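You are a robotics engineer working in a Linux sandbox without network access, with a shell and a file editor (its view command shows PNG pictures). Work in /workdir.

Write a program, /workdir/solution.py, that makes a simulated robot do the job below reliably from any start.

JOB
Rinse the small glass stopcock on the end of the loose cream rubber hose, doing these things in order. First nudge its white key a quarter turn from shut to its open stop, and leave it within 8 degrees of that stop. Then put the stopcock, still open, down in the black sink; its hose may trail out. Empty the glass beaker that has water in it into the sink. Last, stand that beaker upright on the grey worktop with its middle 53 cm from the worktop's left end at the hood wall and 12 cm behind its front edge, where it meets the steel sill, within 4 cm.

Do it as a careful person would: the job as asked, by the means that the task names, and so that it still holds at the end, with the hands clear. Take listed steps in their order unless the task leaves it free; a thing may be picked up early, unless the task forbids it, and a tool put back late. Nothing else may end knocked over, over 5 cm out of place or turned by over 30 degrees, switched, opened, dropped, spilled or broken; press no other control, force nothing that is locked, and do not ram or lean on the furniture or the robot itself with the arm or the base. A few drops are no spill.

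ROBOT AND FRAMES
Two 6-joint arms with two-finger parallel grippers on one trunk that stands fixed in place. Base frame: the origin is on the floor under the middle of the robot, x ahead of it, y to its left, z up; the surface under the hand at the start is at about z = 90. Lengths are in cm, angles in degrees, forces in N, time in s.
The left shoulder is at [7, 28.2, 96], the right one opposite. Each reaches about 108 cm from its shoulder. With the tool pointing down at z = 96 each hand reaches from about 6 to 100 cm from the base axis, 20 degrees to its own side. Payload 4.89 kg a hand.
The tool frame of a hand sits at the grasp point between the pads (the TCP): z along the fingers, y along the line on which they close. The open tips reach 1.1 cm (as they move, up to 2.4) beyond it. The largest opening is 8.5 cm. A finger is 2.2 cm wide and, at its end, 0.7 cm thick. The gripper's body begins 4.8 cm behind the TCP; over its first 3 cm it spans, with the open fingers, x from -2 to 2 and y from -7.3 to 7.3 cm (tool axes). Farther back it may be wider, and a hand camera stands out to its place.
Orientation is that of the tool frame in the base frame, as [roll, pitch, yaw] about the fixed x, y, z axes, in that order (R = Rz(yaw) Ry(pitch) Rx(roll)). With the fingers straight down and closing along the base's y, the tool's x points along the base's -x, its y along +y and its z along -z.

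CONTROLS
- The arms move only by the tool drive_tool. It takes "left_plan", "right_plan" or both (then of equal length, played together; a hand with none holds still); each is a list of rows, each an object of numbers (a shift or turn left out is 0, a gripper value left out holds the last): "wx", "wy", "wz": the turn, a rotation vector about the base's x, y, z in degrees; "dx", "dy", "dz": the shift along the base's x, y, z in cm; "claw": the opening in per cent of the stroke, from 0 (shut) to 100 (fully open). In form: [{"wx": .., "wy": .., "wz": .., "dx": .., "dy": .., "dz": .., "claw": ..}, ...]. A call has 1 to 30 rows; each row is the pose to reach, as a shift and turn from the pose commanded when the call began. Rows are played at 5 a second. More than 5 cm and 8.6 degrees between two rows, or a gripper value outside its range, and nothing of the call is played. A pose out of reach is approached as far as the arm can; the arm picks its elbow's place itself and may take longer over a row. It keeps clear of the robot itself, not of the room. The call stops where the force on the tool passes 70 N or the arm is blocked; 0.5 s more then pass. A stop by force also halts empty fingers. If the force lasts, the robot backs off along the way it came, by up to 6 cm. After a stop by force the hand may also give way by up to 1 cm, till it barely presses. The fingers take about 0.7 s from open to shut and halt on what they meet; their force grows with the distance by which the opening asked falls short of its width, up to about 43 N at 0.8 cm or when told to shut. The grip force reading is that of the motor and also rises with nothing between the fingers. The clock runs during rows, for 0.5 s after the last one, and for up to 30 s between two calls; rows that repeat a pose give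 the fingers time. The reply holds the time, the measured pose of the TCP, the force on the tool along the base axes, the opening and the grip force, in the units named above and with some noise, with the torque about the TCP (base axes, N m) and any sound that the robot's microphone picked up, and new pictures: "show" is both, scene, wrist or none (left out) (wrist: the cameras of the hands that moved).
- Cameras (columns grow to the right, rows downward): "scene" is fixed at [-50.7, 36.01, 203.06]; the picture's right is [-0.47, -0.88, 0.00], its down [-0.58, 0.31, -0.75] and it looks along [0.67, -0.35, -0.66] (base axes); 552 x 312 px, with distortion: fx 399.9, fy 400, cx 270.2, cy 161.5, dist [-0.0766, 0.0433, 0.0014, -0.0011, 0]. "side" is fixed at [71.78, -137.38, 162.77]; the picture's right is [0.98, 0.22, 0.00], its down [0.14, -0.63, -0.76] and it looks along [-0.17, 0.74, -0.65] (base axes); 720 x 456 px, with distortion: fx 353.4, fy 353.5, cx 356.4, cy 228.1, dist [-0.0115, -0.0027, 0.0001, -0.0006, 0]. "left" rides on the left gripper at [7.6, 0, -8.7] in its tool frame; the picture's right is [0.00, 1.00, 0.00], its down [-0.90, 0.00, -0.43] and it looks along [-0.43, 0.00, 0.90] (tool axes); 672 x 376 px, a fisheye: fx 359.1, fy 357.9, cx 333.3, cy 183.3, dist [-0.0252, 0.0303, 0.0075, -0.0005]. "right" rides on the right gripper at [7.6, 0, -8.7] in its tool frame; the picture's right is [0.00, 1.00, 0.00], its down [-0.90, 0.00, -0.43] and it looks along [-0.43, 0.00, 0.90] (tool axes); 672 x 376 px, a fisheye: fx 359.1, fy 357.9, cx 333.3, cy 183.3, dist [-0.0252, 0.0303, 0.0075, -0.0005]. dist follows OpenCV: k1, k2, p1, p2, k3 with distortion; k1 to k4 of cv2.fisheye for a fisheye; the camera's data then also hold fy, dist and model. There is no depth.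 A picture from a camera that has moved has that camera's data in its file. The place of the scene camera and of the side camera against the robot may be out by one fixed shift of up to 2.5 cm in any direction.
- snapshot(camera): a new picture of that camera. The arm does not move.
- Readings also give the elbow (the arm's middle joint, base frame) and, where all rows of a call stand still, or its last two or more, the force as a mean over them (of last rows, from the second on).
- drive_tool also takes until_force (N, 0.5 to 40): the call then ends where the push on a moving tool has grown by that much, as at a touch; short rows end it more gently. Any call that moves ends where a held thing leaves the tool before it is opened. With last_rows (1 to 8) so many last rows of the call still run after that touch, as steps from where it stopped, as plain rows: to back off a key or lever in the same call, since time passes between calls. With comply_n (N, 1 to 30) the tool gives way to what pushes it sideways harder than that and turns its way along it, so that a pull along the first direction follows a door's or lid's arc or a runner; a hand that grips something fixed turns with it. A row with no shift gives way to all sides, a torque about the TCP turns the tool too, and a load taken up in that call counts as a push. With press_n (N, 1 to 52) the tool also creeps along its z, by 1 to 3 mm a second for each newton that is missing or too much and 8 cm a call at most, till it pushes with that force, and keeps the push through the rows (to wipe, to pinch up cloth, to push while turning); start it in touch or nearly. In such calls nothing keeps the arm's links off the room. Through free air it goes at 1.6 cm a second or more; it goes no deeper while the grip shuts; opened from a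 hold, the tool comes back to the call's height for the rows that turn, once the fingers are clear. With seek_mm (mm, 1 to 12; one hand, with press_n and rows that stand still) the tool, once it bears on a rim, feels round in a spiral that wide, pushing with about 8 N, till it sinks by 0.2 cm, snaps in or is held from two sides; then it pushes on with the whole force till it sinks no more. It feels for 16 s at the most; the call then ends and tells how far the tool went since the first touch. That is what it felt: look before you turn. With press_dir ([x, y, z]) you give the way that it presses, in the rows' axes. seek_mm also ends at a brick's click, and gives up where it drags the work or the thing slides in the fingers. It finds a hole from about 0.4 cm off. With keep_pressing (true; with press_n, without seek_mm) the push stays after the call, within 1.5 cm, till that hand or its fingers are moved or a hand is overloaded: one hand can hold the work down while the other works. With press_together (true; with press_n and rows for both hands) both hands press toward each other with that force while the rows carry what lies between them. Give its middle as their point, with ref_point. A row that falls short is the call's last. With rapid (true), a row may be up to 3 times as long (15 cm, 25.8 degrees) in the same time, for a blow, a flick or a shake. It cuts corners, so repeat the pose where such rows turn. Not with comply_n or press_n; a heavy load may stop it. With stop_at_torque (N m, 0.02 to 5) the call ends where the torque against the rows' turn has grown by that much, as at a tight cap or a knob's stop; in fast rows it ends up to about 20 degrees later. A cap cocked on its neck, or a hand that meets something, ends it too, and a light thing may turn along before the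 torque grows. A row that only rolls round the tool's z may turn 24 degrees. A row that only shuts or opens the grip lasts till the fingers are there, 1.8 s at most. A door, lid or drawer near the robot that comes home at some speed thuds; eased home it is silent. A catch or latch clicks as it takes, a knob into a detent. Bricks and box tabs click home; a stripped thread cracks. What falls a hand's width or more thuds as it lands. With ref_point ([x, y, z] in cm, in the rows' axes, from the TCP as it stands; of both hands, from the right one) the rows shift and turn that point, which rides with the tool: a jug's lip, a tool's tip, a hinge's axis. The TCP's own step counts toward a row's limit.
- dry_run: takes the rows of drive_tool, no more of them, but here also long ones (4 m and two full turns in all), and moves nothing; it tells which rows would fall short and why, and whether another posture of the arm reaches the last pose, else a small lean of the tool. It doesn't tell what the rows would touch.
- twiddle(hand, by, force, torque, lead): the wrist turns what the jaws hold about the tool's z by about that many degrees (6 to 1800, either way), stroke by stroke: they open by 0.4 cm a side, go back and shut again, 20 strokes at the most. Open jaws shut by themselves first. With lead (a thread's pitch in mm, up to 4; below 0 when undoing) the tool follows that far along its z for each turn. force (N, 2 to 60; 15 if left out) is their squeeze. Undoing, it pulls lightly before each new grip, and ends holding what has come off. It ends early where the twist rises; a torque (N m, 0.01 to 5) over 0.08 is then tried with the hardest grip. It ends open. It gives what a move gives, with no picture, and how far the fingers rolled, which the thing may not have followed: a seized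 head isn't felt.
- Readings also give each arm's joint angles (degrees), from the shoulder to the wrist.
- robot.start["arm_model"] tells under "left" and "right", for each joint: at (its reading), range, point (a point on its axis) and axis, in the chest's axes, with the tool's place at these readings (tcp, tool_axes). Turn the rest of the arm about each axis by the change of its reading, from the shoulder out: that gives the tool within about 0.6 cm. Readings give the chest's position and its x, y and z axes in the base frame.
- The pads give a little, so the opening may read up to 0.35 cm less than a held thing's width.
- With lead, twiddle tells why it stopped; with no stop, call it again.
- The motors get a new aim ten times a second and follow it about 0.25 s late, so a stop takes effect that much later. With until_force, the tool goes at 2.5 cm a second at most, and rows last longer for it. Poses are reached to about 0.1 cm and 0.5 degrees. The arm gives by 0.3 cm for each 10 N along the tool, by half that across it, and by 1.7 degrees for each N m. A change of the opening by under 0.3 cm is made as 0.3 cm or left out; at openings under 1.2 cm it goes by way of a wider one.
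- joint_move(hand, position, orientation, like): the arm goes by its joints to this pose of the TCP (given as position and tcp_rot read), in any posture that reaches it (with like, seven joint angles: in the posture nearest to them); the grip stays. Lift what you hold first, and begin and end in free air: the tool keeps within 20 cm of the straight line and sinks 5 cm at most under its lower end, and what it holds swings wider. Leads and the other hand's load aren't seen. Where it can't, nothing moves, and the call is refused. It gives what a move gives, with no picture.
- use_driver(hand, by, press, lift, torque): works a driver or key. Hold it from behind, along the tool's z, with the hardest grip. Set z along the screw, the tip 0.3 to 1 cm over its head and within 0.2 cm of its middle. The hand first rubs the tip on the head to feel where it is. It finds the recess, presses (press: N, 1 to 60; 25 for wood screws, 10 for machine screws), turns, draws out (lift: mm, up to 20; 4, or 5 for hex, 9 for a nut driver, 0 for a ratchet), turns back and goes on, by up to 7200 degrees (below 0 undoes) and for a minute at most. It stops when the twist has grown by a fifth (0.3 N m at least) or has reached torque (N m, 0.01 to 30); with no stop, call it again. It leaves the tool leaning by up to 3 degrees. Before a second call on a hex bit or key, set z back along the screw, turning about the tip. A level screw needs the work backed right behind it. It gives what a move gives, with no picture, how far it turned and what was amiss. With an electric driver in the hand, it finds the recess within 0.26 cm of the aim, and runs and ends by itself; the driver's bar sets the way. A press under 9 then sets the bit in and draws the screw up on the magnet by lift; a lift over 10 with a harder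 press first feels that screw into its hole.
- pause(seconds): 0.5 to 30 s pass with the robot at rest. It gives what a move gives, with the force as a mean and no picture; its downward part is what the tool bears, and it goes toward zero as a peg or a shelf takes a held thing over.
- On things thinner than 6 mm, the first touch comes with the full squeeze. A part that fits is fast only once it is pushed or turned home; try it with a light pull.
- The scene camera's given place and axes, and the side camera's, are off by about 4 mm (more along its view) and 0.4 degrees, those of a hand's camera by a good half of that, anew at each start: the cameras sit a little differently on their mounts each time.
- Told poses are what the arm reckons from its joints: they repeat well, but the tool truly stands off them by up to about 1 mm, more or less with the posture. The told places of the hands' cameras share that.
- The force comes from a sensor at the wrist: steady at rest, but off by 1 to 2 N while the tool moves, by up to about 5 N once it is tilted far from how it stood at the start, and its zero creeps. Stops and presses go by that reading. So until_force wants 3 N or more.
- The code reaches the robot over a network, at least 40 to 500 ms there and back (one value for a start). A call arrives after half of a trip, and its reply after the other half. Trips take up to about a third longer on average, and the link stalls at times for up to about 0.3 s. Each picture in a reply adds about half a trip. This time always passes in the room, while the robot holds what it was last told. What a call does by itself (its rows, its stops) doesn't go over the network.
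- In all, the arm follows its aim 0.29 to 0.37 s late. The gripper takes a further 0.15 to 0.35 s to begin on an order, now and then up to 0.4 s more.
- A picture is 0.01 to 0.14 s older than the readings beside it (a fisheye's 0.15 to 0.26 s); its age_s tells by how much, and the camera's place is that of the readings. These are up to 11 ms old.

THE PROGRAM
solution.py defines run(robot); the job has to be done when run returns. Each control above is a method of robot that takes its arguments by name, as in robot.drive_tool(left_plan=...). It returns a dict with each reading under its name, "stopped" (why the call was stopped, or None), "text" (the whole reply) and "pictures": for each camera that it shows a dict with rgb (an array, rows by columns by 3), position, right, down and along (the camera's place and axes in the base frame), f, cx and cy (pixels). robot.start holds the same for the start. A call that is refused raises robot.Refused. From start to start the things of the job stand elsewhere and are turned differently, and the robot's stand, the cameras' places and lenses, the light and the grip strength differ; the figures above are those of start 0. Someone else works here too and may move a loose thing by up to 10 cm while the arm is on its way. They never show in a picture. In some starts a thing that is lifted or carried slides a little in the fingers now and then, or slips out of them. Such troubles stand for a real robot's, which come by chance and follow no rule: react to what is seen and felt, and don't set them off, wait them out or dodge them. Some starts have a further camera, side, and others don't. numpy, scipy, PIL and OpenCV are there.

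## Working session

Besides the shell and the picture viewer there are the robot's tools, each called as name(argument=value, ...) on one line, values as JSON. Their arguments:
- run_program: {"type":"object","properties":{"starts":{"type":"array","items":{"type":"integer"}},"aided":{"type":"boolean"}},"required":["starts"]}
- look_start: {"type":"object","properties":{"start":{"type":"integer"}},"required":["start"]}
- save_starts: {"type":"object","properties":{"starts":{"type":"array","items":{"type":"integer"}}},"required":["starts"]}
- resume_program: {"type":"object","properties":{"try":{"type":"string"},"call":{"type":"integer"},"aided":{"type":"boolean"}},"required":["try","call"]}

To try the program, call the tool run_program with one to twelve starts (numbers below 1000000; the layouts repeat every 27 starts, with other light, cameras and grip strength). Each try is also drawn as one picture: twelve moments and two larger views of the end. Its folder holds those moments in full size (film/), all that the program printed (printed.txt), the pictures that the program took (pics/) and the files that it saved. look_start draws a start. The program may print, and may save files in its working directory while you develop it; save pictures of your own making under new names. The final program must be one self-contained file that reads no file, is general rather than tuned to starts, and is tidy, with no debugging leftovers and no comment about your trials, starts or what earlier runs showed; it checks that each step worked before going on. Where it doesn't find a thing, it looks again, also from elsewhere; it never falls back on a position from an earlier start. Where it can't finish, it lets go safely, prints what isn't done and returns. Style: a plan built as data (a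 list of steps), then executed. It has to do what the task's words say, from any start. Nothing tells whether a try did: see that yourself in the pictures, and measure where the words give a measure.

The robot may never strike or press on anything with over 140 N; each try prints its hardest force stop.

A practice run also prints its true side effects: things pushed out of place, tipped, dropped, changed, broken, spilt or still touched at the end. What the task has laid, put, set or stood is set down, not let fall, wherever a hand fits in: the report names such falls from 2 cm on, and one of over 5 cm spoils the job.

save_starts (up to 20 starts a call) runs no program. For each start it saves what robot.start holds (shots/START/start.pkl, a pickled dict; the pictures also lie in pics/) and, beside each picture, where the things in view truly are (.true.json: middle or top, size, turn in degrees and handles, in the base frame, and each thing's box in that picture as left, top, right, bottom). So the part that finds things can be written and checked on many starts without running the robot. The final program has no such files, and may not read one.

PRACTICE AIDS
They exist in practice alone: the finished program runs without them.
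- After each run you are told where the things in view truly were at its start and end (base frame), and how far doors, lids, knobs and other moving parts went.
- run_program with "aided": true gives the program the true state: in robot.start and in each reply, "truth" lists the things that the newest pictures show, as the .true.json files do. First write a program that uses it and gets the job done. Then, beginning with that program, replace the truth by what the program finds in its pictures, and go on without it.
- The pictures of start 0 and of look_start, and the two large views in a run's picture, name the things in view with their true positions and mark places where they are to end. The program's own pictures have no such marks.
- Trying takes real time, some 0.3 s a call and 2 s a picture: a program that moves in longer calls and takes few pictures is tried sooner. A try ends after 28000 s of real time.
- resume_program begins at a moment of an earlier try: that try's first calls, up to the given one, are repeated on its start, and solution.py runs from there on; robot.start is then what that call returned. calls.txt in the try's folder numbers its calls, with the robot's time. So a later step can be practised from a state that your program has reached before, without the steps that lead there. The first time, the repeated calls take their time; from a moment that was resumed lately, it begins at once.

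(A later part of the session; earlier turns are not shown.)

View /workdir/runs/022_start309/film.png

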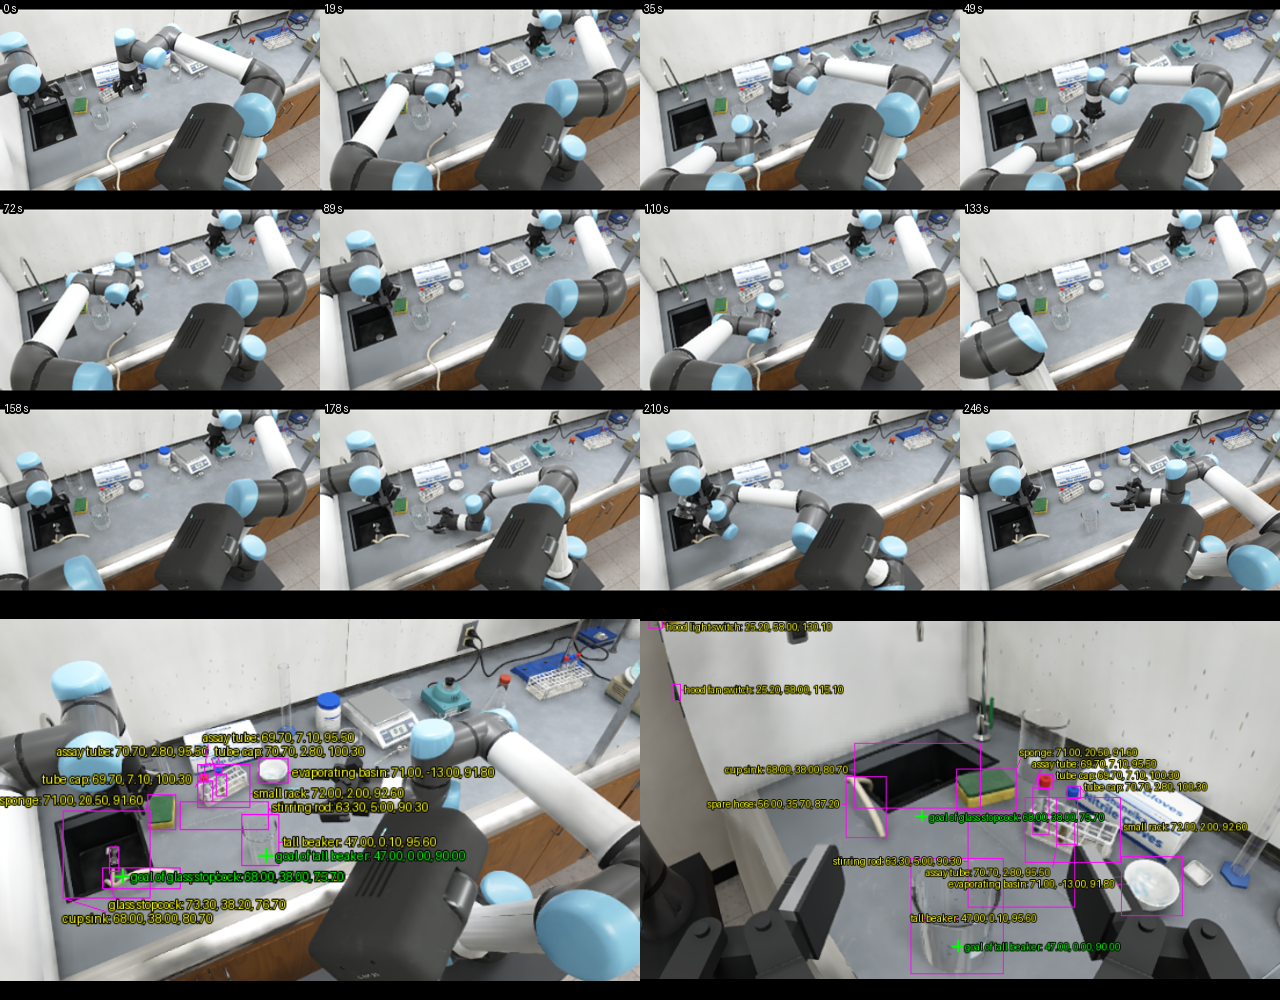

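View /workdir/runs/022_start314/film.png

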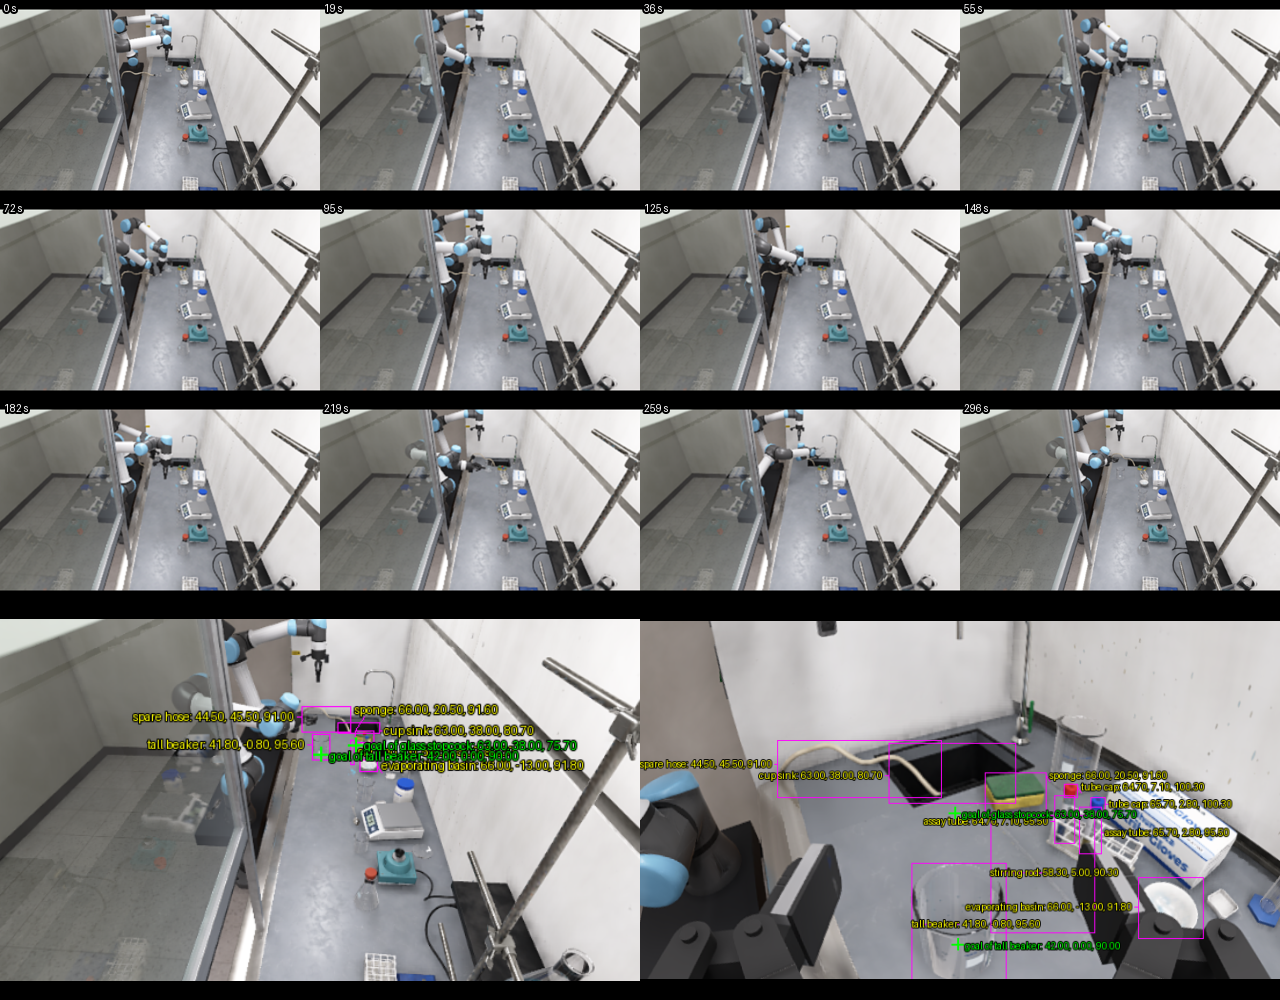

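```bash
cd /workdir && for d in runs/022*; do cmp $d/solution.py solution.py; done; ls runs/022_start309/film; cat solution.py | tail -c +29001 | head -c 29000
```

```text
00_0s.png
01_19s.png
02_35s.png
03_49s.png
04_72s.png
05_89s.png
06_110s.png
07_133s.png
08_158s.png
09_178s.png
10_210s.png
11_246s.png
lds(self):
        return self.shut and self.opening() > 0.5

    def measured(self):
        return self.read("position"), Rotation.from_euler("xyz", self.read("tcp_rot"), degrees=True).as_matrix()

    def spheres(self):
        hand = np.vstack([hand_shape(self.opening()), finger_shape(self.opening())])
        return self.shape(self.position, self.rot, hand, self.flipped)

    def line(self, start, end, step=4.0, swing=7.0):
        """Poses from start to end, eased at both ends; the wrist rolls the way that its joint allows."""
        (p0, r0), (p1, r1) = start, end
        roll0, roll1 = self.roll(p0, r0, self.flipped), self.roll(p1, r1, self.flipped)
        shares = np.linspace(0, 1, 41)
        places = p0 + shares[:, None] * (p1 - p0)
        rots = [self.oriented(p, unit(r0[:, 2] + s * (r1[:, 2] - r0[:, 2])), roll0 + s * (roll1 - roll0), self.flipped)
                for s, p in zip(shares, places)]
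        rots = Rotation.from_matrix(rots)
        turns = np.degrees((rots[1:] * rots[:-1].inv()).magnitude())
        effort = np.r_[0, np.cumsum(np.maximum(turns / swing, norm(p1 - p0) / 40 / step) + 1e-6)]
        count = math.ceil(effort[-1]) + (2 if effort[-1] > 2 else 0)
        pace = np.minimum(1, np.minimum(np.arange(1, count + 1), np.arange(count, 0, -1)) / 2.5)
        marks = np.interp(np.cumsum(pace) / pace.sum() * effort[-1], effort, shares)
        return list(zip(p0 + marks[:, None] * (p1 - p0), Slerp(shares, rots)(marks).as_matrix()))

    def play(self, poses, opening=None, touch=None):
        """Run through poses; with touch (N), stop there and return True. Any other stop is a trouble."""
        options = {"until_force": touch} if touch else {}
        self.shut = self.shut if opening is None else opening == 0
        for first in range(0, len(poses), 22):
            part, rows = poses[first:first + 22], []
            for position, rot in part:
                values = np.r_[position - self.position, turn_vector(rot @ self.rot.T)]
                rows.append(dict(zip(("dx", "dy", "dz", "wx", "wy", "wz"), map(float, values))))
                if opening is not None:
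                    rows[-1]["claw"] = min(100.0, 100 * opening / STROKE)
            self.reply = self.call("drive_tool", **{f"{self.name}_plan": rows}, **options)
            self.position, self.rot = part[-1]
            position, rot = self.measured()
            stopped = self.reply["stopped"]
            if stopped or norm(position - self.position) > 1.0 or norm(turn_vector(rot @ self.rot.T)) > 4:
                self.position, self.rot = position, rot
                if touch and stopped and "force" in stopped:
                    return True
                raise Trouble(stopped or f"the {self.name} hand fell short")
        return False

    def move(self, position, rot=None, step=4.0, swing=7.0, opening=None, touch=None):
        end = (np.asarray(position, float), self.rot if rot is None else rot)
        return self.play(self.line((self.position, self.rot), end, step, swing), opening, touch)

    def grip(self, opening):
        self.play([(self.position, self.rot)], opening)

    def flip(self, position, rot):
        """Go by the joints to a pose with the wrist turned over, so that the camera rides on top of a level hand."""
        self.reply = self.call("joint_move", hand=self.name, position=position.tolist(), like=[45, 0, 0, 110, 20, -90, 0],
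                               orientation=Rotation.from_matrix(rot).as_euler("xyz", degrees=True).tolist())
        self.position, self.rot = self.measured()
        self.flipped = self.read("joint angles")[5] < 0
        if self.reply["stopped"] or not self.flipped:
            raise Trouble("the wrist did not turn over")

    def load(self, seconds):
        """The downward force on the hand at rest."""
        self.reply = self.call("pause", seconds=seconds)
        return -float(self.read("wrist_force")[2])

    def look(self, other):
        """A picture from the hand at rest; open pads in it put the camera's place right."""
        self.reply = self.call("pause", seconds=0.5)
        picture = self.call("snapshot", camera=self.name)["pictures"][self.name]
        if self.opening() > STROKE - 0.05 and self.camera[1] < 0.97:
            self.camera = max(self.camera, camera_shift(picture, *self.measured()), key=lambda fit: fit[1])
        return View(picture, self.rot @ self.camera[0], np.vstack([self.spheres(), other.spheres()]))


# ---------------------------------------------------------------- choosing poses

def parking_pose(arm, hood):
    """Where a hand waits while the other works."""
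    if arm.name == "left":
        return hood.at(-24, -14, TOP + 34), tool(hood.yaw)
    return turned_over_pose(hood) if arm.flipped else (hood.at(-16, -86, TOP + 30), tool(hood.yaw))


def routes(arm, position, rot):
    """The ways from where a hand is to a pose, each a list of poses: the straight one first, then the detours."""
    home, outward, high = unit(level(arm.base - position)), arm.side * Y, max(arm.position[2], position[2], TOP + 22)
    departures = [[], [(level(arm.position, high), rot)], [(level(arm.position, high), arm.rot)]]
    departures += [[(arm.position + 5 * Z + back * home + out * outward, arm.rot)] for back, out in ((0, 10), (10, 10), (10, 0))]
    arrivals = [[]]
    arrivals += [[(level(position, high + up) + back * home + out * outward, rot)]
                 for up, back, out in itertools.product((0, 10, 22), (0, 12), (0, 14))]
    arrivals += [[(position + 5 * Z + back * home + out * outward - behind * rot[:, 2], rot)]
                 for back, out, behind in itertools.product((0, 10), (0, 10, 20), (0, 10))]
    for departure, arrival in itertools.product(departures, arrivals):
        stops = [(arm.position, arm.rot), *departure, *arrival, (position, rot)]
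        yield [pose for a, b in zip(stops, stops[1:]) for pose in arm.line(a, b)]


def plan_way(arm, other, hood, beaker, end, opening):
    """The first route to the end pose that keeps well clear of the hood, the beaker and the other arm, or else the roomiest."""
    obstacle, fingers = other.spheres(), finger_shape(opening)
    hand = np.vstack([fingers, hand_shape(opening)])

    def room(pose):
        if not arm.reaches(*pose, arm.flipped, margin=0.7):
            return -9
        spheres = arm.shape(*pose, hand, arm.flipped)
        return min(hood.clearance(spheres[len(fingers):], beaker), gap_between(spheres, obstacle) - 1)

    room_at_start, room_at_end = room((arm.position, arm.rot)), room(end)

    def spare(pose):
        wanted = min(1.5, room_at_start + 0.2 * norm(pose[0] - arm.position), room_at_end + 0.2 * norm(pose[0] - end[0]))
        return room(pose) - wanted

    best, way = -np.inf, None
    for route in routes(arm, *end):
        if all(spare(pose) > best for pose in route):
            best, way = min(map(spare, route)), route
        if best > -0.2:
            break
    if min(map(room, way)) < min(0, room_at_start) - 0.3:
        raise Trouble(f"there is no free way for the {arm.name} hand")
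    return way


def collar_grasp(stopcock, pitch, lean, reverse):
    """The tool's pose with its pads round the collar and its lowest corner just over the worktop."""
    rot = tool(stopcock.yaw, pitch, lean, reverse)
    lowest = max(abs(rot[2]) @ (FINGER_HALF_WIDTH, opening / 2 + FINGER_THICKNESS, tip_reach(opening))
                 for opening in (COLLAR_OPENING, 2 * COLLAR_RADIUS))
    return stopcock.collar - 0.2 * stopcock.along + rot[:, 2] * (TOP + 0.15 + lowest - COLLAR_Z) / rot[2, 2], rot


def collar_grasps(arm, other, hood, stopcock, beaker, pitches):
    """The grasps (pitch, lean, reverse) that the arm reaches and whose pads go past the collar's middle.

    Each comes with the room that it leaves and the arm's spheres.
    """
    hand = hand_shape(COLLAR_OPENING)
    parked = other.shape(*parking_pose(other, hood), hand)
    for pitch, lean, reverse in itertools.product(pitches, (0, 10, -10, 20, -20), (False, True)):
        position, rot = collar_grasp(stopcock, pitch, lean, reverse)
        if abs(pitch) + 3 * abs(lean) <= 75 and arm.reaches(position + 5 * Z, rot):
            spheres = arm.shape(position, rot, hand)
            yield (pitch, lean, reverse), min(hood.clearance(spheres, beaker), gap_between(spheres, parked) - 2), spheres


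def grasp_cost(grasp, failed):
    """Upright grasps are the best, and ones like those that have failed the worst."""
    pitch, lean, reverse = grasp
    likeness = [math.exp(-((pitch - other[0]) ** 2 + (lean - other[1]) ** 2) / 300) for other in failed if other[2] == reverse]
    return (pitch / 40) ** 2 + (lean / 22) ** 2 + 2 * sum(likeness)


def nudging_rot(stopcock, quarter, tilt, toward):
    return turn(heading(stopcock.yaw + toward + 90), tilt) @ tool(stopcock.yaw + 35 + 90 * quarter)


def nudging_position(pivot, yaw, rot, angle, radius):
    """Where the tool stands when a corner of its shut fingers lies behind the key's wing at this angle."""
    corners = np.array([(x * FINGER_HALF_WIDTH, y * FINGER_THICKNESS, TIP) for x in (-1, 1) for y in (-1, 1)]) @ rot.T
    corner = corners[np.argmin(corners @ heading(yaw + 80))] - 0.3 * rot[:, 2]
    wing = yaw + 90 + angle
    return level(pivot, KEY_TOP - 0.3) + radius * heading(wing) + KEY_HALF_WIDTH * heading(wing - 90) - corner


def viewing_position(stopcock, rot):
    """Where the nudging hand stands to see the whole key past its fingers."""
    return level(stopcock.key, KEY_TOP) - rot @ vec(1.8, 0, 6.8)


def nudging_stances(arm, hood, stopcock, beaker):
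    """The stances (quarter, tilt, toward) that the arm reaches, each with the room that it leaves and the space that it sweeps."""
    hand = hand_shape(0.0)
    tilts = [(0, 0), *itertools.product((10, 20), range(0, 360, 45)), *itertools.product((30,), (-45, 0, 45))]
    for quarter, (tilt, toward) in itertools.product(range(4), tilts):
        rot = nudging_rot(stopcock, quarter, tilt, toward)
        positions = [viewing_position(stopcock, rot), nudging_position(stopcock.key, stopcock.yaw, rot, 70, 1.0)]
        lowest = positions[1][2] - abs(rot[2]) @ (FINGER_HALF_WIDTH, FINGER_THICKNESS, TIP)
        if lowest > BARREL_TOP and all(arm.reaches(position, rot) for position in positions):
            spheres = np.vstack([arm.shape(position, rot, hand) for position in positions])
            yield (quarter, tilt, toward), hood.clearance(spheres, beaker) - 0.4, spheres


def plan_key_turn(arms, hood, stopcock, beaker, failed_grasps=(), failed_stances=()):
    """The roomiest way for one hand to hold the collar while the other nudges the key.

    Returns the room that it leaves, the holding arm and its grasp, and the nudging arm and its stance.
    """
    def merit(room):
        return 3 * math.log(min(room, 2.0)) if room > 0 else -np.inf

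    pairs = []
    for holder, nudger in (arms, arms[::-1]):
        holds = collar_grasps(holder, nudger, hood, stopcock, beaker, range(5, 46, 5))
        nudges = nudging_stances(nudger, hood, stopcock, beaker)
        for (grasp, holding_room, holding), (stance, nudging_room, nudging) in itertools.product(holds, nudges):
            cost = grasp_cost(grasp, failed_grasps) + (stance[1] / 18) ** 2.3 + 2 * failed_stances.count(stance)
            pairs.append((min(holding_room, nudging_room), cost, (holding, nudging), (holder, grasp, nudger, stance)))
    best, plan = -np.inf, (0.0, None, None, None, None)
    for room, cost, shapes, choice in sorted(pairs, key=lambda pair: pair[1]):
        if merit(room) - cost > best:
            room = min(room, gap_between(*shapes) - 1.0)
            if merit(room) - cost > best:
                best, plan = merit(room) - cost, (min(room, 2.0), *choice)
    return plan


def single_grasps(arms, hood, stopcock, beaker, failed):
    """The left hand's grasps of the collar that leave room, each with its merit."""
    return {grasp: min(room, 2.5) - grasp_cost(grasp, failed)
            for grasp, room, _ in collar_grasps(*arms, hood, stopcock, beaker, range(-10, 31, 10)) if room > 0.3}


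def plan_shift(arms, hood, stopcock, beaker, failed):
    """The left hand's grasp, and a shift that gives both hands room at the stopcock; it rather pulls the hose than pushes it."""
    before = single_grasps(arms, hood, stopcock, beaker, failed)
    best, plan = -np.inf, None
    for shift in np.multiply.outer((5, 10), headings(range(0, 360, 45))).reshape(-1, 3):
        moved = stopcock.shifted(shift)
        backs = hood.local([moved.key, moved.collar])[:, 0]
        if backs.min() < 3 - hood.to_edge or backs.max() > -8 or norm(level(moved.key - beaker)) < 8:
            continue
        value = plan_key_turn(arms, hood, moved, beaker)[0] + 0.08 * shift @ stopcock.along - 0.05 * norm(shift)
        after = single_grasps(arms, hood, moved, beaker, failed)
        merits = {grasp: min(before[grasp], after[grasp]) for grasp in before if grasp in after}
        if merits and value > best:
            best, plan = value, (max(merits, key=merits.get), shift)
    if plan is None:
        raise Trouble("there is no room to work on the key")
    return plan


def laying_places(arm, hood, beaker):
    """For each way to hold the tool, the roomiest place for the collar on the sink's floor, with that room."""
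    hand, places = hand_shape(COLLAR_OPENING), []
    for yaw, pitch, lean, reverse in itertools.product(range(-60, 61, 15), (0, 10, 20), (0, 10, 20), (False, True)):
        rot, best = tool(hood.yaw + yaw, pitch, lean, reverse), (0.8, None)
        for back, left in itertools.product((0, -2, 2, 3.5), range(-2, 5)):
            place = hood.at(back, left, COLLAR_Z - SINK_DEPTH)
            position = place - 1.7 * rot[:, 2]
            if arm.reaches(position, rot):
                end = place + (KEY_TO_COLLAR + 1.2) * heading(hood.yaw + yaw)
                room = min(hood.clearance(arm.shape(position, rot, hand), beaker), -hood.from_opening(end), 2.5)
                best = max(best, (room, place), key=lambda entry: entry[0])
        if best[1] is not None:
            places.append((*best, rot))
    return places


def plan_laying(hood, stopcock, hose, grasps, places):
    """The grasp, and the tool's pose in the sink, that lay the stopcock level with its hose trailing to the front left; or None."""
    best, plan = -np.inf, None
    for grasp, merit in grasps.items():
        position, rot = collar_grasp(stopcock, *grasp)
        for room, place, laying_rot in places:
            change = laying_rot @ rot.T
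            along, _, up = (change @ turn(Z, stopcock.yaw)).T
            if not -0.35 < along[2] < 0.06 or hood.from_opening(place + (KEY_TO_COLLAR + 1.2) * along) > -1.2:
                continue
            astray = abs(wrap(bearing(along) + bearing(hose[-1]) - hood.yaw - 155))
            value = merit + room - 0.03 * math.degrees(math.acos(min(1, up[2]))) - (astray / 45) ** 2
            if value > best:
                raised = place - KEY_TO_COLLAR * min(along[2], 0) * Z
                best, plan = value, (grasp, raised + change @ (position - stopcock.collar), laying_rot)
    return plan


def level_hand(yaw):
    """A nearly level hand with its camera on top."""
    return tool(yaw, 80, 0, True)


def turned_over_pose(hood):
    """Where the right hand turns its wrist over and waits."""
    return hood.at(-18, -68, TOP + 28), level_hand(hood.yaw + 10)


def plan_beaker_grasp(arm, hood, place):
    """The roomiest heading from which a level hand comes at a beaker that stands at this place."""
    def merit(yaw):
        poses = [(level(place, GRIP_Z) - back * heading(yaw), level_hand(yaw)) for back in (0, 12)]
        room = min(hood.clearance(arm.shape(*pose, hand_shape(STROKE), True)) if arm.reaches(*pose, True) else -9 for pose in poses)
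        return min(room, 1.5) - 0.01 * abs(yaw - hood.yaw - 50)

    return max(hood.yaw + np.arange(10, 81, 10), key=merit)


def pouring_pose(hood, spot, tilt):
    """The tool's pose with the hand level, the beaker rolled to its left and its lip over the spot."""
    yaw = hood.yaw + POURING_YAW
    rot = turn(-heading(yaw), tilt) @ tool(yaw, 88, 0, True)
    lip = rot @ level_hand(0).T @ vec(0, RIM_RADIUS, TOP + BEAKER_HEIGHT - GRIP_Z)
    return level(spot - lip, CARRYING_Z), rot


def plan_pouring(arm, hood):
    """The spot nearest to the sink's middle that the arm can pour into."""
    for share in np.linspace(0, 1, 8):
        spot = hood.at(-3 - 4 * share, -1.5 - 3.5 * share, TOP)
        if all(arm.reaches(*pouring_pose(hood, spot, tilt), True, margin=1.5) for tilt in range(0, 126, 25)):
            return spot
    raise Trouble("the sink is out of reach")


# ---------------------------------------------------------------- the job

class Job:
    """What is known of the things, and the steps of the work."""

    def __init__(self, robot):
        self.left, self.right = self.arms = Arm(robot, "left"), Arm(robot, "right")
        self.hood = self.stopcock = self.hose = self.beaker = self.places = None
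        self.key_open = self.in_sink = self.beaker_in_hand = self.tipped = self.emptied = self.standing = False
        self.trail, self.ruled_out, self.failed_grasps, self.failed_stances = [], [], [], []
        self.least_merit = 0.0

    def other(self, arm):
        return self.right if arm is self.left else self.left

    def look(self, arm):
        return arm.look(self.other(arm))

    def travel(self, arm, position, rot, opening):
        arm.play(plan_way(arm, self.other(arm), self.hood, self.beaker, (position, rot), opening), opening)

    def park(self, arm):
        """Take a hand out of the other's way."""
        position, rot = parking_pose(arm, self.hood)
        if norm(arm.position - position) > 1:
            self.travel(arm, position, rot, 0.0)

    def let_go(self):
        """Set down what a hand holds, where it was taken up, and draw both hands clear."""
        for arm in sorted(self.arms, key=Arm.holds):
            try:
                if arm.flipped:
                    self.let_go_of_beaker()
                else:
                    self.let_go_of_stopcock(arm)
            except Trouble as trouble:
                print(f"The {arm.name} hand could not draw clear: {trouble}.")

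    # ------------------------------------------------------------ looking

    def seek_hood(self):
        for position in ((38, 25, 128), (32, 18, 130), (46, 16, 126), (40, 28, 120)):
            self.left.move(position, tool(0), opening=STROKE)
            self.hood = find_hood(self.look(self.left))
            if self.hood:
                return
        raise Trouble("it is not in sight")

    def seek_stopcock(self):
        """Look over the front of the worktop for the stopcock; after a search in vain, a fainter likeness will do."""
        viewpoints = [(self.right, -28, -52), (self.right, -20, -64), (self.right, -34, -42),
                      (self.left, -26, -24), (self.left, -18, -34), (self.left, -36, -14), (self.right, -12, -48)]
        self.hose = [-X]
        for arm, back, left in viewpoints:
            if arm is self.left:
                self.park(self.right)
            elif self.hood.local(self.left.position)[1] < left + 25:
                self.park(self.left)
            position = self.hood.at(back, left, TOP + 33)
            self.travel(arm, position, tool(self.hood.yaw), STROKE)
            if self.spot_stopcock(self.look(arm), position, 40):
                return
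        self.ruled_out, self.least_merit = [], max(self.least_merit - 2.5, -5.0)
        if not (self.key_open and self.check_sink()):
            raise Trouble("it is not in sight")

    def spot_stopcock(self, view, guess, reach):
        self.stopcock = find_stopcock(view, self.hood, guess, reach, self.key_open, self.least_merit, self.ruled_out)
        if self.stopcock:
            self.hose = max(self.hose, trace_hose(view, self.stopcock), key=len)
        return self.stopcock

    def seek_beaker(self):
        """Look for the beaker between the stopcock's place and the sink."""
        for back, left in ((-22, -16), (-26, -28), (-16, -32), (-20, -44), (-34, -20)):
            if self.hood.local(self.right.position)[1] > left - 30:
                self.park(self.right)
            position = self.hood.at(back, left, TOP + 36)
            self.travel(self.left, position, tool(self.hood.yaw), STROKE)
            if self.spot_beaker(self.look(self.left), position, 24):
                return
        raise Trouble("it is not in sight")

    def spot_beaker(self, view, guess, reach):
        beaker, certainty = find_beaker(view, self.hood, guess, reach)
        found = certainty > (0.42 if self.tipped else 0.56)
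        if found:
            self.beaker = beaker
        return found

    def beaker_stays(self, *views):
        """Whether the beaker stands where it was, as far as the views tell; its place is brought up to date."""
        before = self.beaker
        for view in views:
            if self.spot_beaker(view, before, 12):
                return norm(self.beaker - before) < 2
        if any(view.share_seen(np.vstack([points for points, _ in beaker_outline(view, before)])) > 0.8 for view in views):
            self.beaker = None
        return self.beaker is not None

    def close_look(self, arm, rot):
        """Look straight down at the stopcock, and see that it and the beaker are still where they were."""
        before, views = self.stopcock, []
        middle = before.middle
        for nearer in (0, 5, 10):
            position = level(middle, TOP + 17) - 2 * level(rot[:, 0]) + nearer * unit(level(arm.base - middle))
            down = arm.oriented(position, -Z, arm.roll(position, rot))
            if arm.reaches(position, down, margin=1.0):
                self.travel(arm, position, down, STROKE)
                views.append(self.look(arm))
                if self.spot_stopcock(views[-1], middle, 14):
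                    break
        if not self.stopcock:
            self.ruled_out.append(before.collar)
        if not self.beaker_stays(*views):
            raise Trouble("the beaker is not where it was seen")
        if not self.stopcock or norm(self.stopcock.key - before.key) > 1.5:
            raise Trouble("the stopcock is not where it was seen")

    def check_sink(self):
        """See that the hose runs down into the sink and that the stopcock does not lie beside it."""
        for back, left, up in ((-14, -7, 22), (-8, -8, 18)):
            self.travel(self.left, self.hood.at(back, left, TOP + up), tool(self.hood.yaw), STROKE)
            view = self.look(self.left)
            self.stopcock = find_stopcock(view, self.hood, self.hood.at(-10, -5, TOP), 24, is_open=False, least=5.0)
            self.in_sink = hose_is_in_sink(view, self.hood) and not self.stopcock
            if self.in_sink or self.stopcock:
                break
        return self.in_sink

    # ------------------------------------------------------------ the stopcock

    def grasp_collar(self, arm, grasp):
        position, rot = collar_grasp(self.stopcock, *grasp)
        self.failed_grasps.append(grasp)
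        self.travel(arm, position + 5 * Z, rot, COLLAR_OPENING)
        if shade(self.look(arm), self.stopcock.collar) > 0.55:
            raise Trouble("the collar is not under the hand")
        if arm.move(position, step=1.0, touch=7) and arm.position[2] > position[2] + 0.3:
            raise Trouble("the hand met something on its way to the collar")
        arm.grip(0.0)
        if not 2 * COLLAR_RADIUS - 0.35 < arm.opening() < 2 * COLLAR_RADIUS + 0.3:
            raise Trouble("the fingers do not hold the collar")

    def carry(self, position, rot, step, touch=None):
        """Move the stopcock in the left hand, and note the way back."""
        self.trail.append((self.left.position, self.left.rot))
        touched = self.left.move(position, rot, step, swing=6, touch=touch)
        if not self.left.holds():
            raise Trouble("the stopcock slipped out")
        return touched

    def let_go_of_stopcock(self, arm):
        if arm is self.left and self.trail:
            while self.trail and (arm.holds() or self.hood.from_opening(arm.position) < 12):
                position, rot = self.trail.pop()
                arm.move(position, rot, 2.5 if self.trail else 0.5, swing=6, touch=None if self.trail else 5)
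            self.trail = []
            if not arm.holds():
                self.stopcock = None
        if arm.holds():
            arm.grip(COLLAR_OPENING)
        if arm.position[2] < TOP + 15:
            arm.move(arm.highest(arm.position, arm.rot, 16), step=2.0)

    def make_room(self):
        """Shift the stopcock a little, to where both hands can get at it."""
        arm = self.left
        grasp, shift = plan_shift(self.arms, self.hood, self.stopcock, self.beaker, self.failed_grasps)
        self.park(self.right)
        self.close_look(arm, collar_grasp(self.stopcock, *grasp)[1])
        self.grasp_collar(arm, grasp)
        self.carry(arm.position + shift + 0.4 * Z, arm.rot, 1.0)
        self.carry(arm.position - 0.4 * Z, arm.rot, 0.2, touch=5)
        self.stopcock, self.trail, self.failed_grasps = self.stopcock.shifted(shift), [], []
        self.let_go_of_stopcock(arm)

    def open_key(self):
        """One hand holds the collar down while the other nudges the key round to its stop."""
        def plan():
            return plan_key_turn(self.arms, self.hood, self.stopcock, self.beaker, self.failed_grasps, self.failed_stances)

        if plan()[0] < 1.2:
            self.park(self.right)
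            self.close_look(self.left, tool(self.hood.yaw))
        room, holder, grasp, nudger, stance = plan()
        if room < 0.3:
            return self.make_room()
        self.park(nudger)
        self.close_look(holder, collar_grasp(self.stopcock, *grasp)[1])
        self.grasp_collar(holder, grasp)
        self.failed_stances.append(stance)
        rot = nudging_rot(self.stopcock, *stance)
        self.view_key(nudger, rot)
        radius = 1.0
        for beyond in (0.45, 0.6, 0.7):
            radius += 0.13 if self.nudge(nudger, rot, radius, beyond) else -0.13
            self.view_key(nudger, rot)
            if self.stopcock.turned > 87:
                break
        self.park(nudger)
        self.let_go_of_stopcock(holder)
        self.close_look(holder, holder.rot)
        if not max(83.5, 87 - len(self.failed_stances)) < self.stopcock.turned < 100:
            raise Trouble("it does not stand at the stop")
        self.key_open, self.failed_grasps = True, []

    def view_key(self, arm, rot):
        stopcock = self.stopcock
        self.travel(arm, viewing_position(stopcock, rot), rot, 0.0)
        key, key_heading, contrast = fit_key(self.look(arm), stopcock.key, 1.0)
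        if contrast < 0.08:
            raise Trouble("the key is not in sight")
        self.stopcock = Stopcock(stopcock.collar, key, key_heading)

    def nudge(self, arm, rot, radius, beyond):
        """Come down behind the key's wing, sweep it round and ease it against its stop; tell whether a stop was felt."""
        stopcock = self.stopcock

        def behind(angle):
            return nudging_position(stopcock.key, stopcock.yaw, rot, angle, 0.7 + (radius - 0.7) * (max(angle, 0) / 90) ** 2)

        first = min(max(stopcock.turned, 0), 70)
        entry = behind(first) + 1.1 * heading(stopcock.yaw + first)
        arm.move(entry + 2 * Z, step=2.0)
        if arm.move(entry, step=0.5, touch=5):
            raise Trouble("the finger came down on something")
        felt = (arm.play([(behind(angle), rot) for angle in np.linspace(first - 6, 90, 13)], touch=6)
                or arm.move(arm.position + beyond * heading(stopcock.yaw - 90), step=0.06, touch=4.5))
        arm.move(arm.position + (beyond + 0.2) * heading(stopcock.yaw + 90))
        arm.move(arm.position + 3 * Z)
        return felt

    def lay_stopcock(self):
        """Lift the stopcock with its hose clear of the worktop, and put it down on the sink's floor."""
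        arm, hood = self.left, self.hood
        self.places = self.places or laying_places(arm, hood, self.beaker)
        grasps = single_grasps(self.arms, hood, self.stopcock, self.beaker, self.failed_grasps)
        plan = plan_laying(hood, self.stopcock, self.hose, grasps, self.places)
        self.park(self.right)
        if plan is None:
            self.close_look(arm, tool(hood.yaw))
            return self.make_room()
        grasp, position, rot = plan
        self.close_look(arm, collar_grasp(self.stopcock, *grasp)[1])
        self.grasp_collar(arm, grasp)
        roll = arm.roll(position, rot)
        front, corner = (arm.highest(hood.at(-31, left, TOP), rot, HOSE_CLEAR) for left in (-36, -5))
        mouth = [level(position, TOP + 10) - 7 * hood.axes[:, 0], level(position, TOP + 2) - 2 * hood.axes[:, 0]]
        self.carry(arm.position + 4 * Z, arm.rot, 1.0)
        self.carry(arm.hig
```

```bash
cd /workdir && tail -c +58001 solution.py; for d in runs/022*; do echo $d $(ls $d/pics/*.png | tail -n 2); done
```

```text
hest(arm.position, arm.rot, HOSE_CLEAR), arm.rot, 2.5)
        self.carry(front, arm.oriented(front, rot[:, 2], arm.roll(arm.position, arm.rot)), 3.0)
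        for place in (front, corner, hood.at(-22, -2, TOP + 28), *mouth):
            self.carry(place, arm.oriented(place, rot[:, 2], roll), 3.0)
        touched = self.carry(position + 3 * Z, rot, 2.0, touch=8) or self.carry(position - 1.5 * Z, rot, 0.3, touch=4)
        if not touched or arm.position[2] > position[2] + 4:
            self.places = [place for place in self.places if place[2] is not rot]
            raise Trouble("it did not come to rest on the sink's floor")
        arm.grip(COLLAR_OPENING)
        arm.move(arm.position + 2 * Z, step=1.0)
        for place in mouth[::-1]:
            arm.move(place, arm.oriented(place, rot[:, 2], roll), step=2.5)
        self.trail = []
        if not self.check_sink():
            raise Trouble("it did not stay there")

    # ------------------------------------------------------------ the beaker

    def take_beaker(self):
        """Come at the beaker with a level hand, looking again on the way, and lift it."""
        arm = self.right
        self.park(self.left)
        if not arm.flipped:
            self.park(arm)
            arm.flip(*turned_over_pose(self.hood))
        if not self.beaker_stays(self.look(self.left)):
            raise Trouble("the beaker is not where it was seen")
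        yaw = plan_beaker_grasp(arm, self.hood, self.beaker)
        for back, up in ((15, 9), (10, 1), (6.5, 0)):
            self.travel(arm, level(self.beaker, GRIP_Z + up) - back * heading(yaw), level_hand(yaw), STROKE)
            if not self.beaker_stays(self.look(arm)):
                raise Trouble("the beaker is not where it was seen")
        position = level(self.beaker, GRIP_Z)
        arm.move(position - 6 * heading(yaw))
        if arm.move(position, step=0.5, touch=5) and norm(arm.position - position) > 0.6:
            raise Trouble("the fingers met the beaker")
        arm.grip(0.0)
        self.check_beaker()
        arm.move(arm.position + 1.5 * Z, step=0.5)
        self.check_beaker()
        arm.move(level(arm.position, CARRYING_Z), step=1.5)
        self.check_beaker()

    def check_beaker(self):
        self.beaker_in_hand = abs(self.right.opening() - 2 * BEAKER_RADIUS - 0.15) < 0.55
        if not self.beaker_in_hand:
            raise Trouble("the fingers do not hold the beaker")

    def empty_beaker(self):
        """Tip the beaker over the sink, well past level, and feel that it has become lighter."""
        arm = self.right
        spot = plan_pouring(arm, self.hood)
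        self.take_beaker()
        arm.move(*pouring_pose(self.hood, spot, 0), step=2.0, swing=4)
        self.check_beaker()
        full = arm.load(1.0)
        arm.play([pouring_pose(self.hood, spot, tilt) for tilt in (*range(4, 40, 4), *range(40, 100, 2), *range(100, 128, 3))])
        arm.load(3.0)
        again, self.tipped = self.tipped, True
        arm.play([pouring_pose(self.hood, spot, tilt) for tilt in range(125, -1, -5)])
        self.check_beaker()
        self.emptied = full - arm.load(1.0) > 0.3 or again
        if not self.emptied:
            raise Trouble("no water came out")

    def put_beaker_down(self, place):
        arm = self.right
        arm.move(level(place, CARRYING_Z), level_hand(plan_beaker_grasp(arm, self.hood, place)), step=2.0, swing=4)
        self.check_beaker()
        arm.move(level(place, GRIP_Z - 1.2), step=0.3, touch=4)
        self.beaker = level(place, TOP)
        self.leave_beaker()

    def leave_beaker(self):
        """Open the fingers and draw them back from below the beaker's flared rim."""
        arm, ahead = self.right, unit(level(self.right.rot[:, 2]))
        arm.grip(STROKE)
        self.beaker_in_hand = False
        if GRIP_Z + 0.5 < arm.position[2] < TOP + BEAKER_HEIGHT + FINGER_HALF_WIDTH:
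            arm.move(level(arm.position, GRIP_Z), step=0.5, touch=5)
        arm.move(arm.position - 9 * ahead, step=1.0)
        arm.move(level(arm.position - 4 * ahead, GRIP_Z + 10))

    def let_go_of_beaker(self):
        arm = self.right
        arm.load(1.0)
        if self.beaker_in_hand and arm.holds():
            arm.move(level(arm.position, CARRYING_Z), level_hand(bearing(arm.rot[:, 2])), step=1.5, swing=4)
            self.put_beaker_down(self.beaker)
        elif self.beaker_in_hand or arm.position[2] < GRIP_Z + 8.5:
            self.leave_beaker()

    def stand_beaker(self):
        """Stand the beaker at its place and see that it is there."""
        goal = self.hood.goal
        if not self.beaker_in_hand:
            self.take_beaker()
        self.put_beaker_down(goal)
        self.beaker_stays(self.look(self.right), self.look(self.left))
        self.standing = self.beaker is not None and norm(self.beaker - goal) < 2
        self.right.move(self.right.position + 12 * Z)


Step = collections.namedtuple("Step", "name action is_done")

PLAN = [
    Step("find the sink", Job.seek_hood, lambda job: job.hood),
    Step("find the stopcock", Job.seek_stopcock, lambda job: job.stopcock or job.in_sink),
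    Step("find the beaker", Job.seek_beaker, lambda job: job.beaker is not None),
    Step("nudge the key to its open stop", Job.open_key, lambda job: job.key_open),
    Step("put the stopcock down in the sink", Job.lay_stopcock, lambda job: job.in_sink),
    Step("empty the beaker into the sink", Job.empty_beaker, lambda job: job.emptied),
    Step("stand the beaker at its place", Job.stand_beaker, lambda job: job.standing),
]
ATTEMPTS = 7


def run(robot):
    """Work on the first step that is not done, until all are done or one has used up its attempts."""
    job, attempts = Job(robot), collections.Counter()
    while True:
        steps = [step for step in PLAN if not step.is_done(job)]
        if not steps or attempts[steps[0].name] == ATTEMPTS:
            break
        attempts[steps[0].name] += 1
        try:
            steps[0].action(job)
        except Trouble as trouble:
            print(f"Could not yet {steps[0].name}: {trouble}.")
            job.let_go()
    job.let_go()
    print("Not done: " + "; ".join(step.name for step in steps) + "." if steps else "Done.")
runs/022_start306 runs/022_start306/pics/121_right.png runs/022_start306/pics/123_left.png
runs/022_start307 runs/022_start307/pics/130_right.png runs/022_start307/pics/133_left.png
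runs/022_start308 runs/022_start308/pics/125_right.png runs/022_start308/pics/127_left.png
runs/022_start309 runs/022_start309/pics/144_right.png runs/022_start309/pics/146_left.png
runs/022_start311 runs/022_start311/pics/147_right.png runs/022_start311/pics/150_left.png
runs/022_start312 runs/022_start312/pics/127_right.png runs/022_start312/pics/130_left.png
runs/022_start313 runs/022_start313/pics/127_right.png runs/022_start313/pics/130_left.png
runs/022_start314 runs/022_start314/pics/180_right.png runs/022_start314/pics/182_left.png
runs/022_start317 runs/022_start317/pics/127_right.png runs/022_start317/pics/129_left.png
runs/022_start318 runs/022_start318/pics/131_right.png runs/022_start318/pics/134_left.png
runs/022_start332 runs/022_start332/pics/129_right.png runs/022_start332/pics/132_left.png
runs/022_start369 runs/022_start369/pics/137_right.png runs/022_start369/pics/140_left.png
```

```bash
cd /workdir && python - <<'E'
import glob
from PIL import Image, ImageDraw
ds=sorted(glob.glob('runs/022_start*'))
W,H=300,300
sheet=Image.new('RGB',(W*4,H*3))
for i,d in enumerate(ds):
    p=sorted(glob.glob(d+'/pics/*right.png'))[-1]
    im=Image.open(p).convert('RGB').crop((233,176,433,376)).resize((W,H),Image.LANCZOS)
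    ImageDraw.Draw(im).text((4,4),d[-3:],fill=(255,255,0))
    sheet.paste(im,((i%4)*W,(i//4)*H))
sheet.save('/tmp/end_beakers_022.png')
E
```

```text
(no output)
```

View /tmp/end_beakers_022.png

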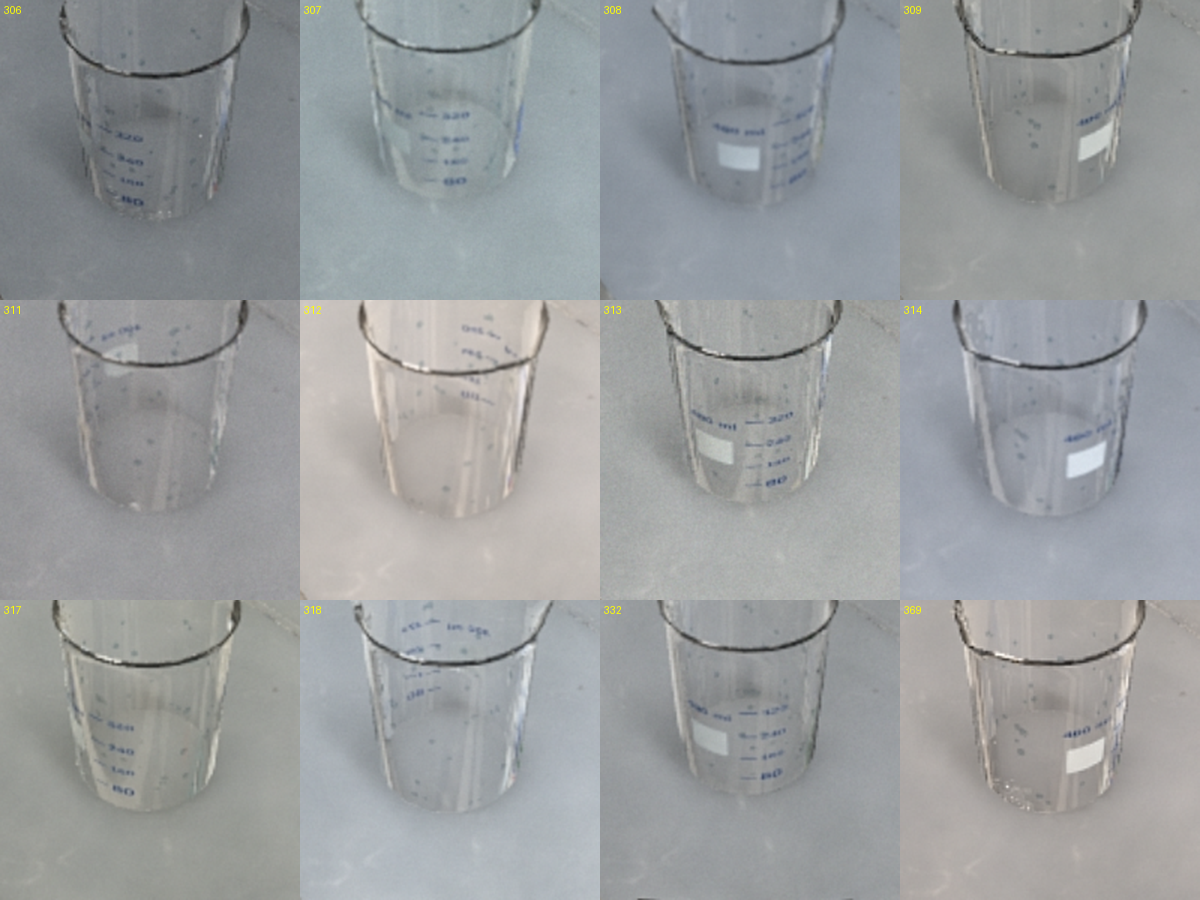

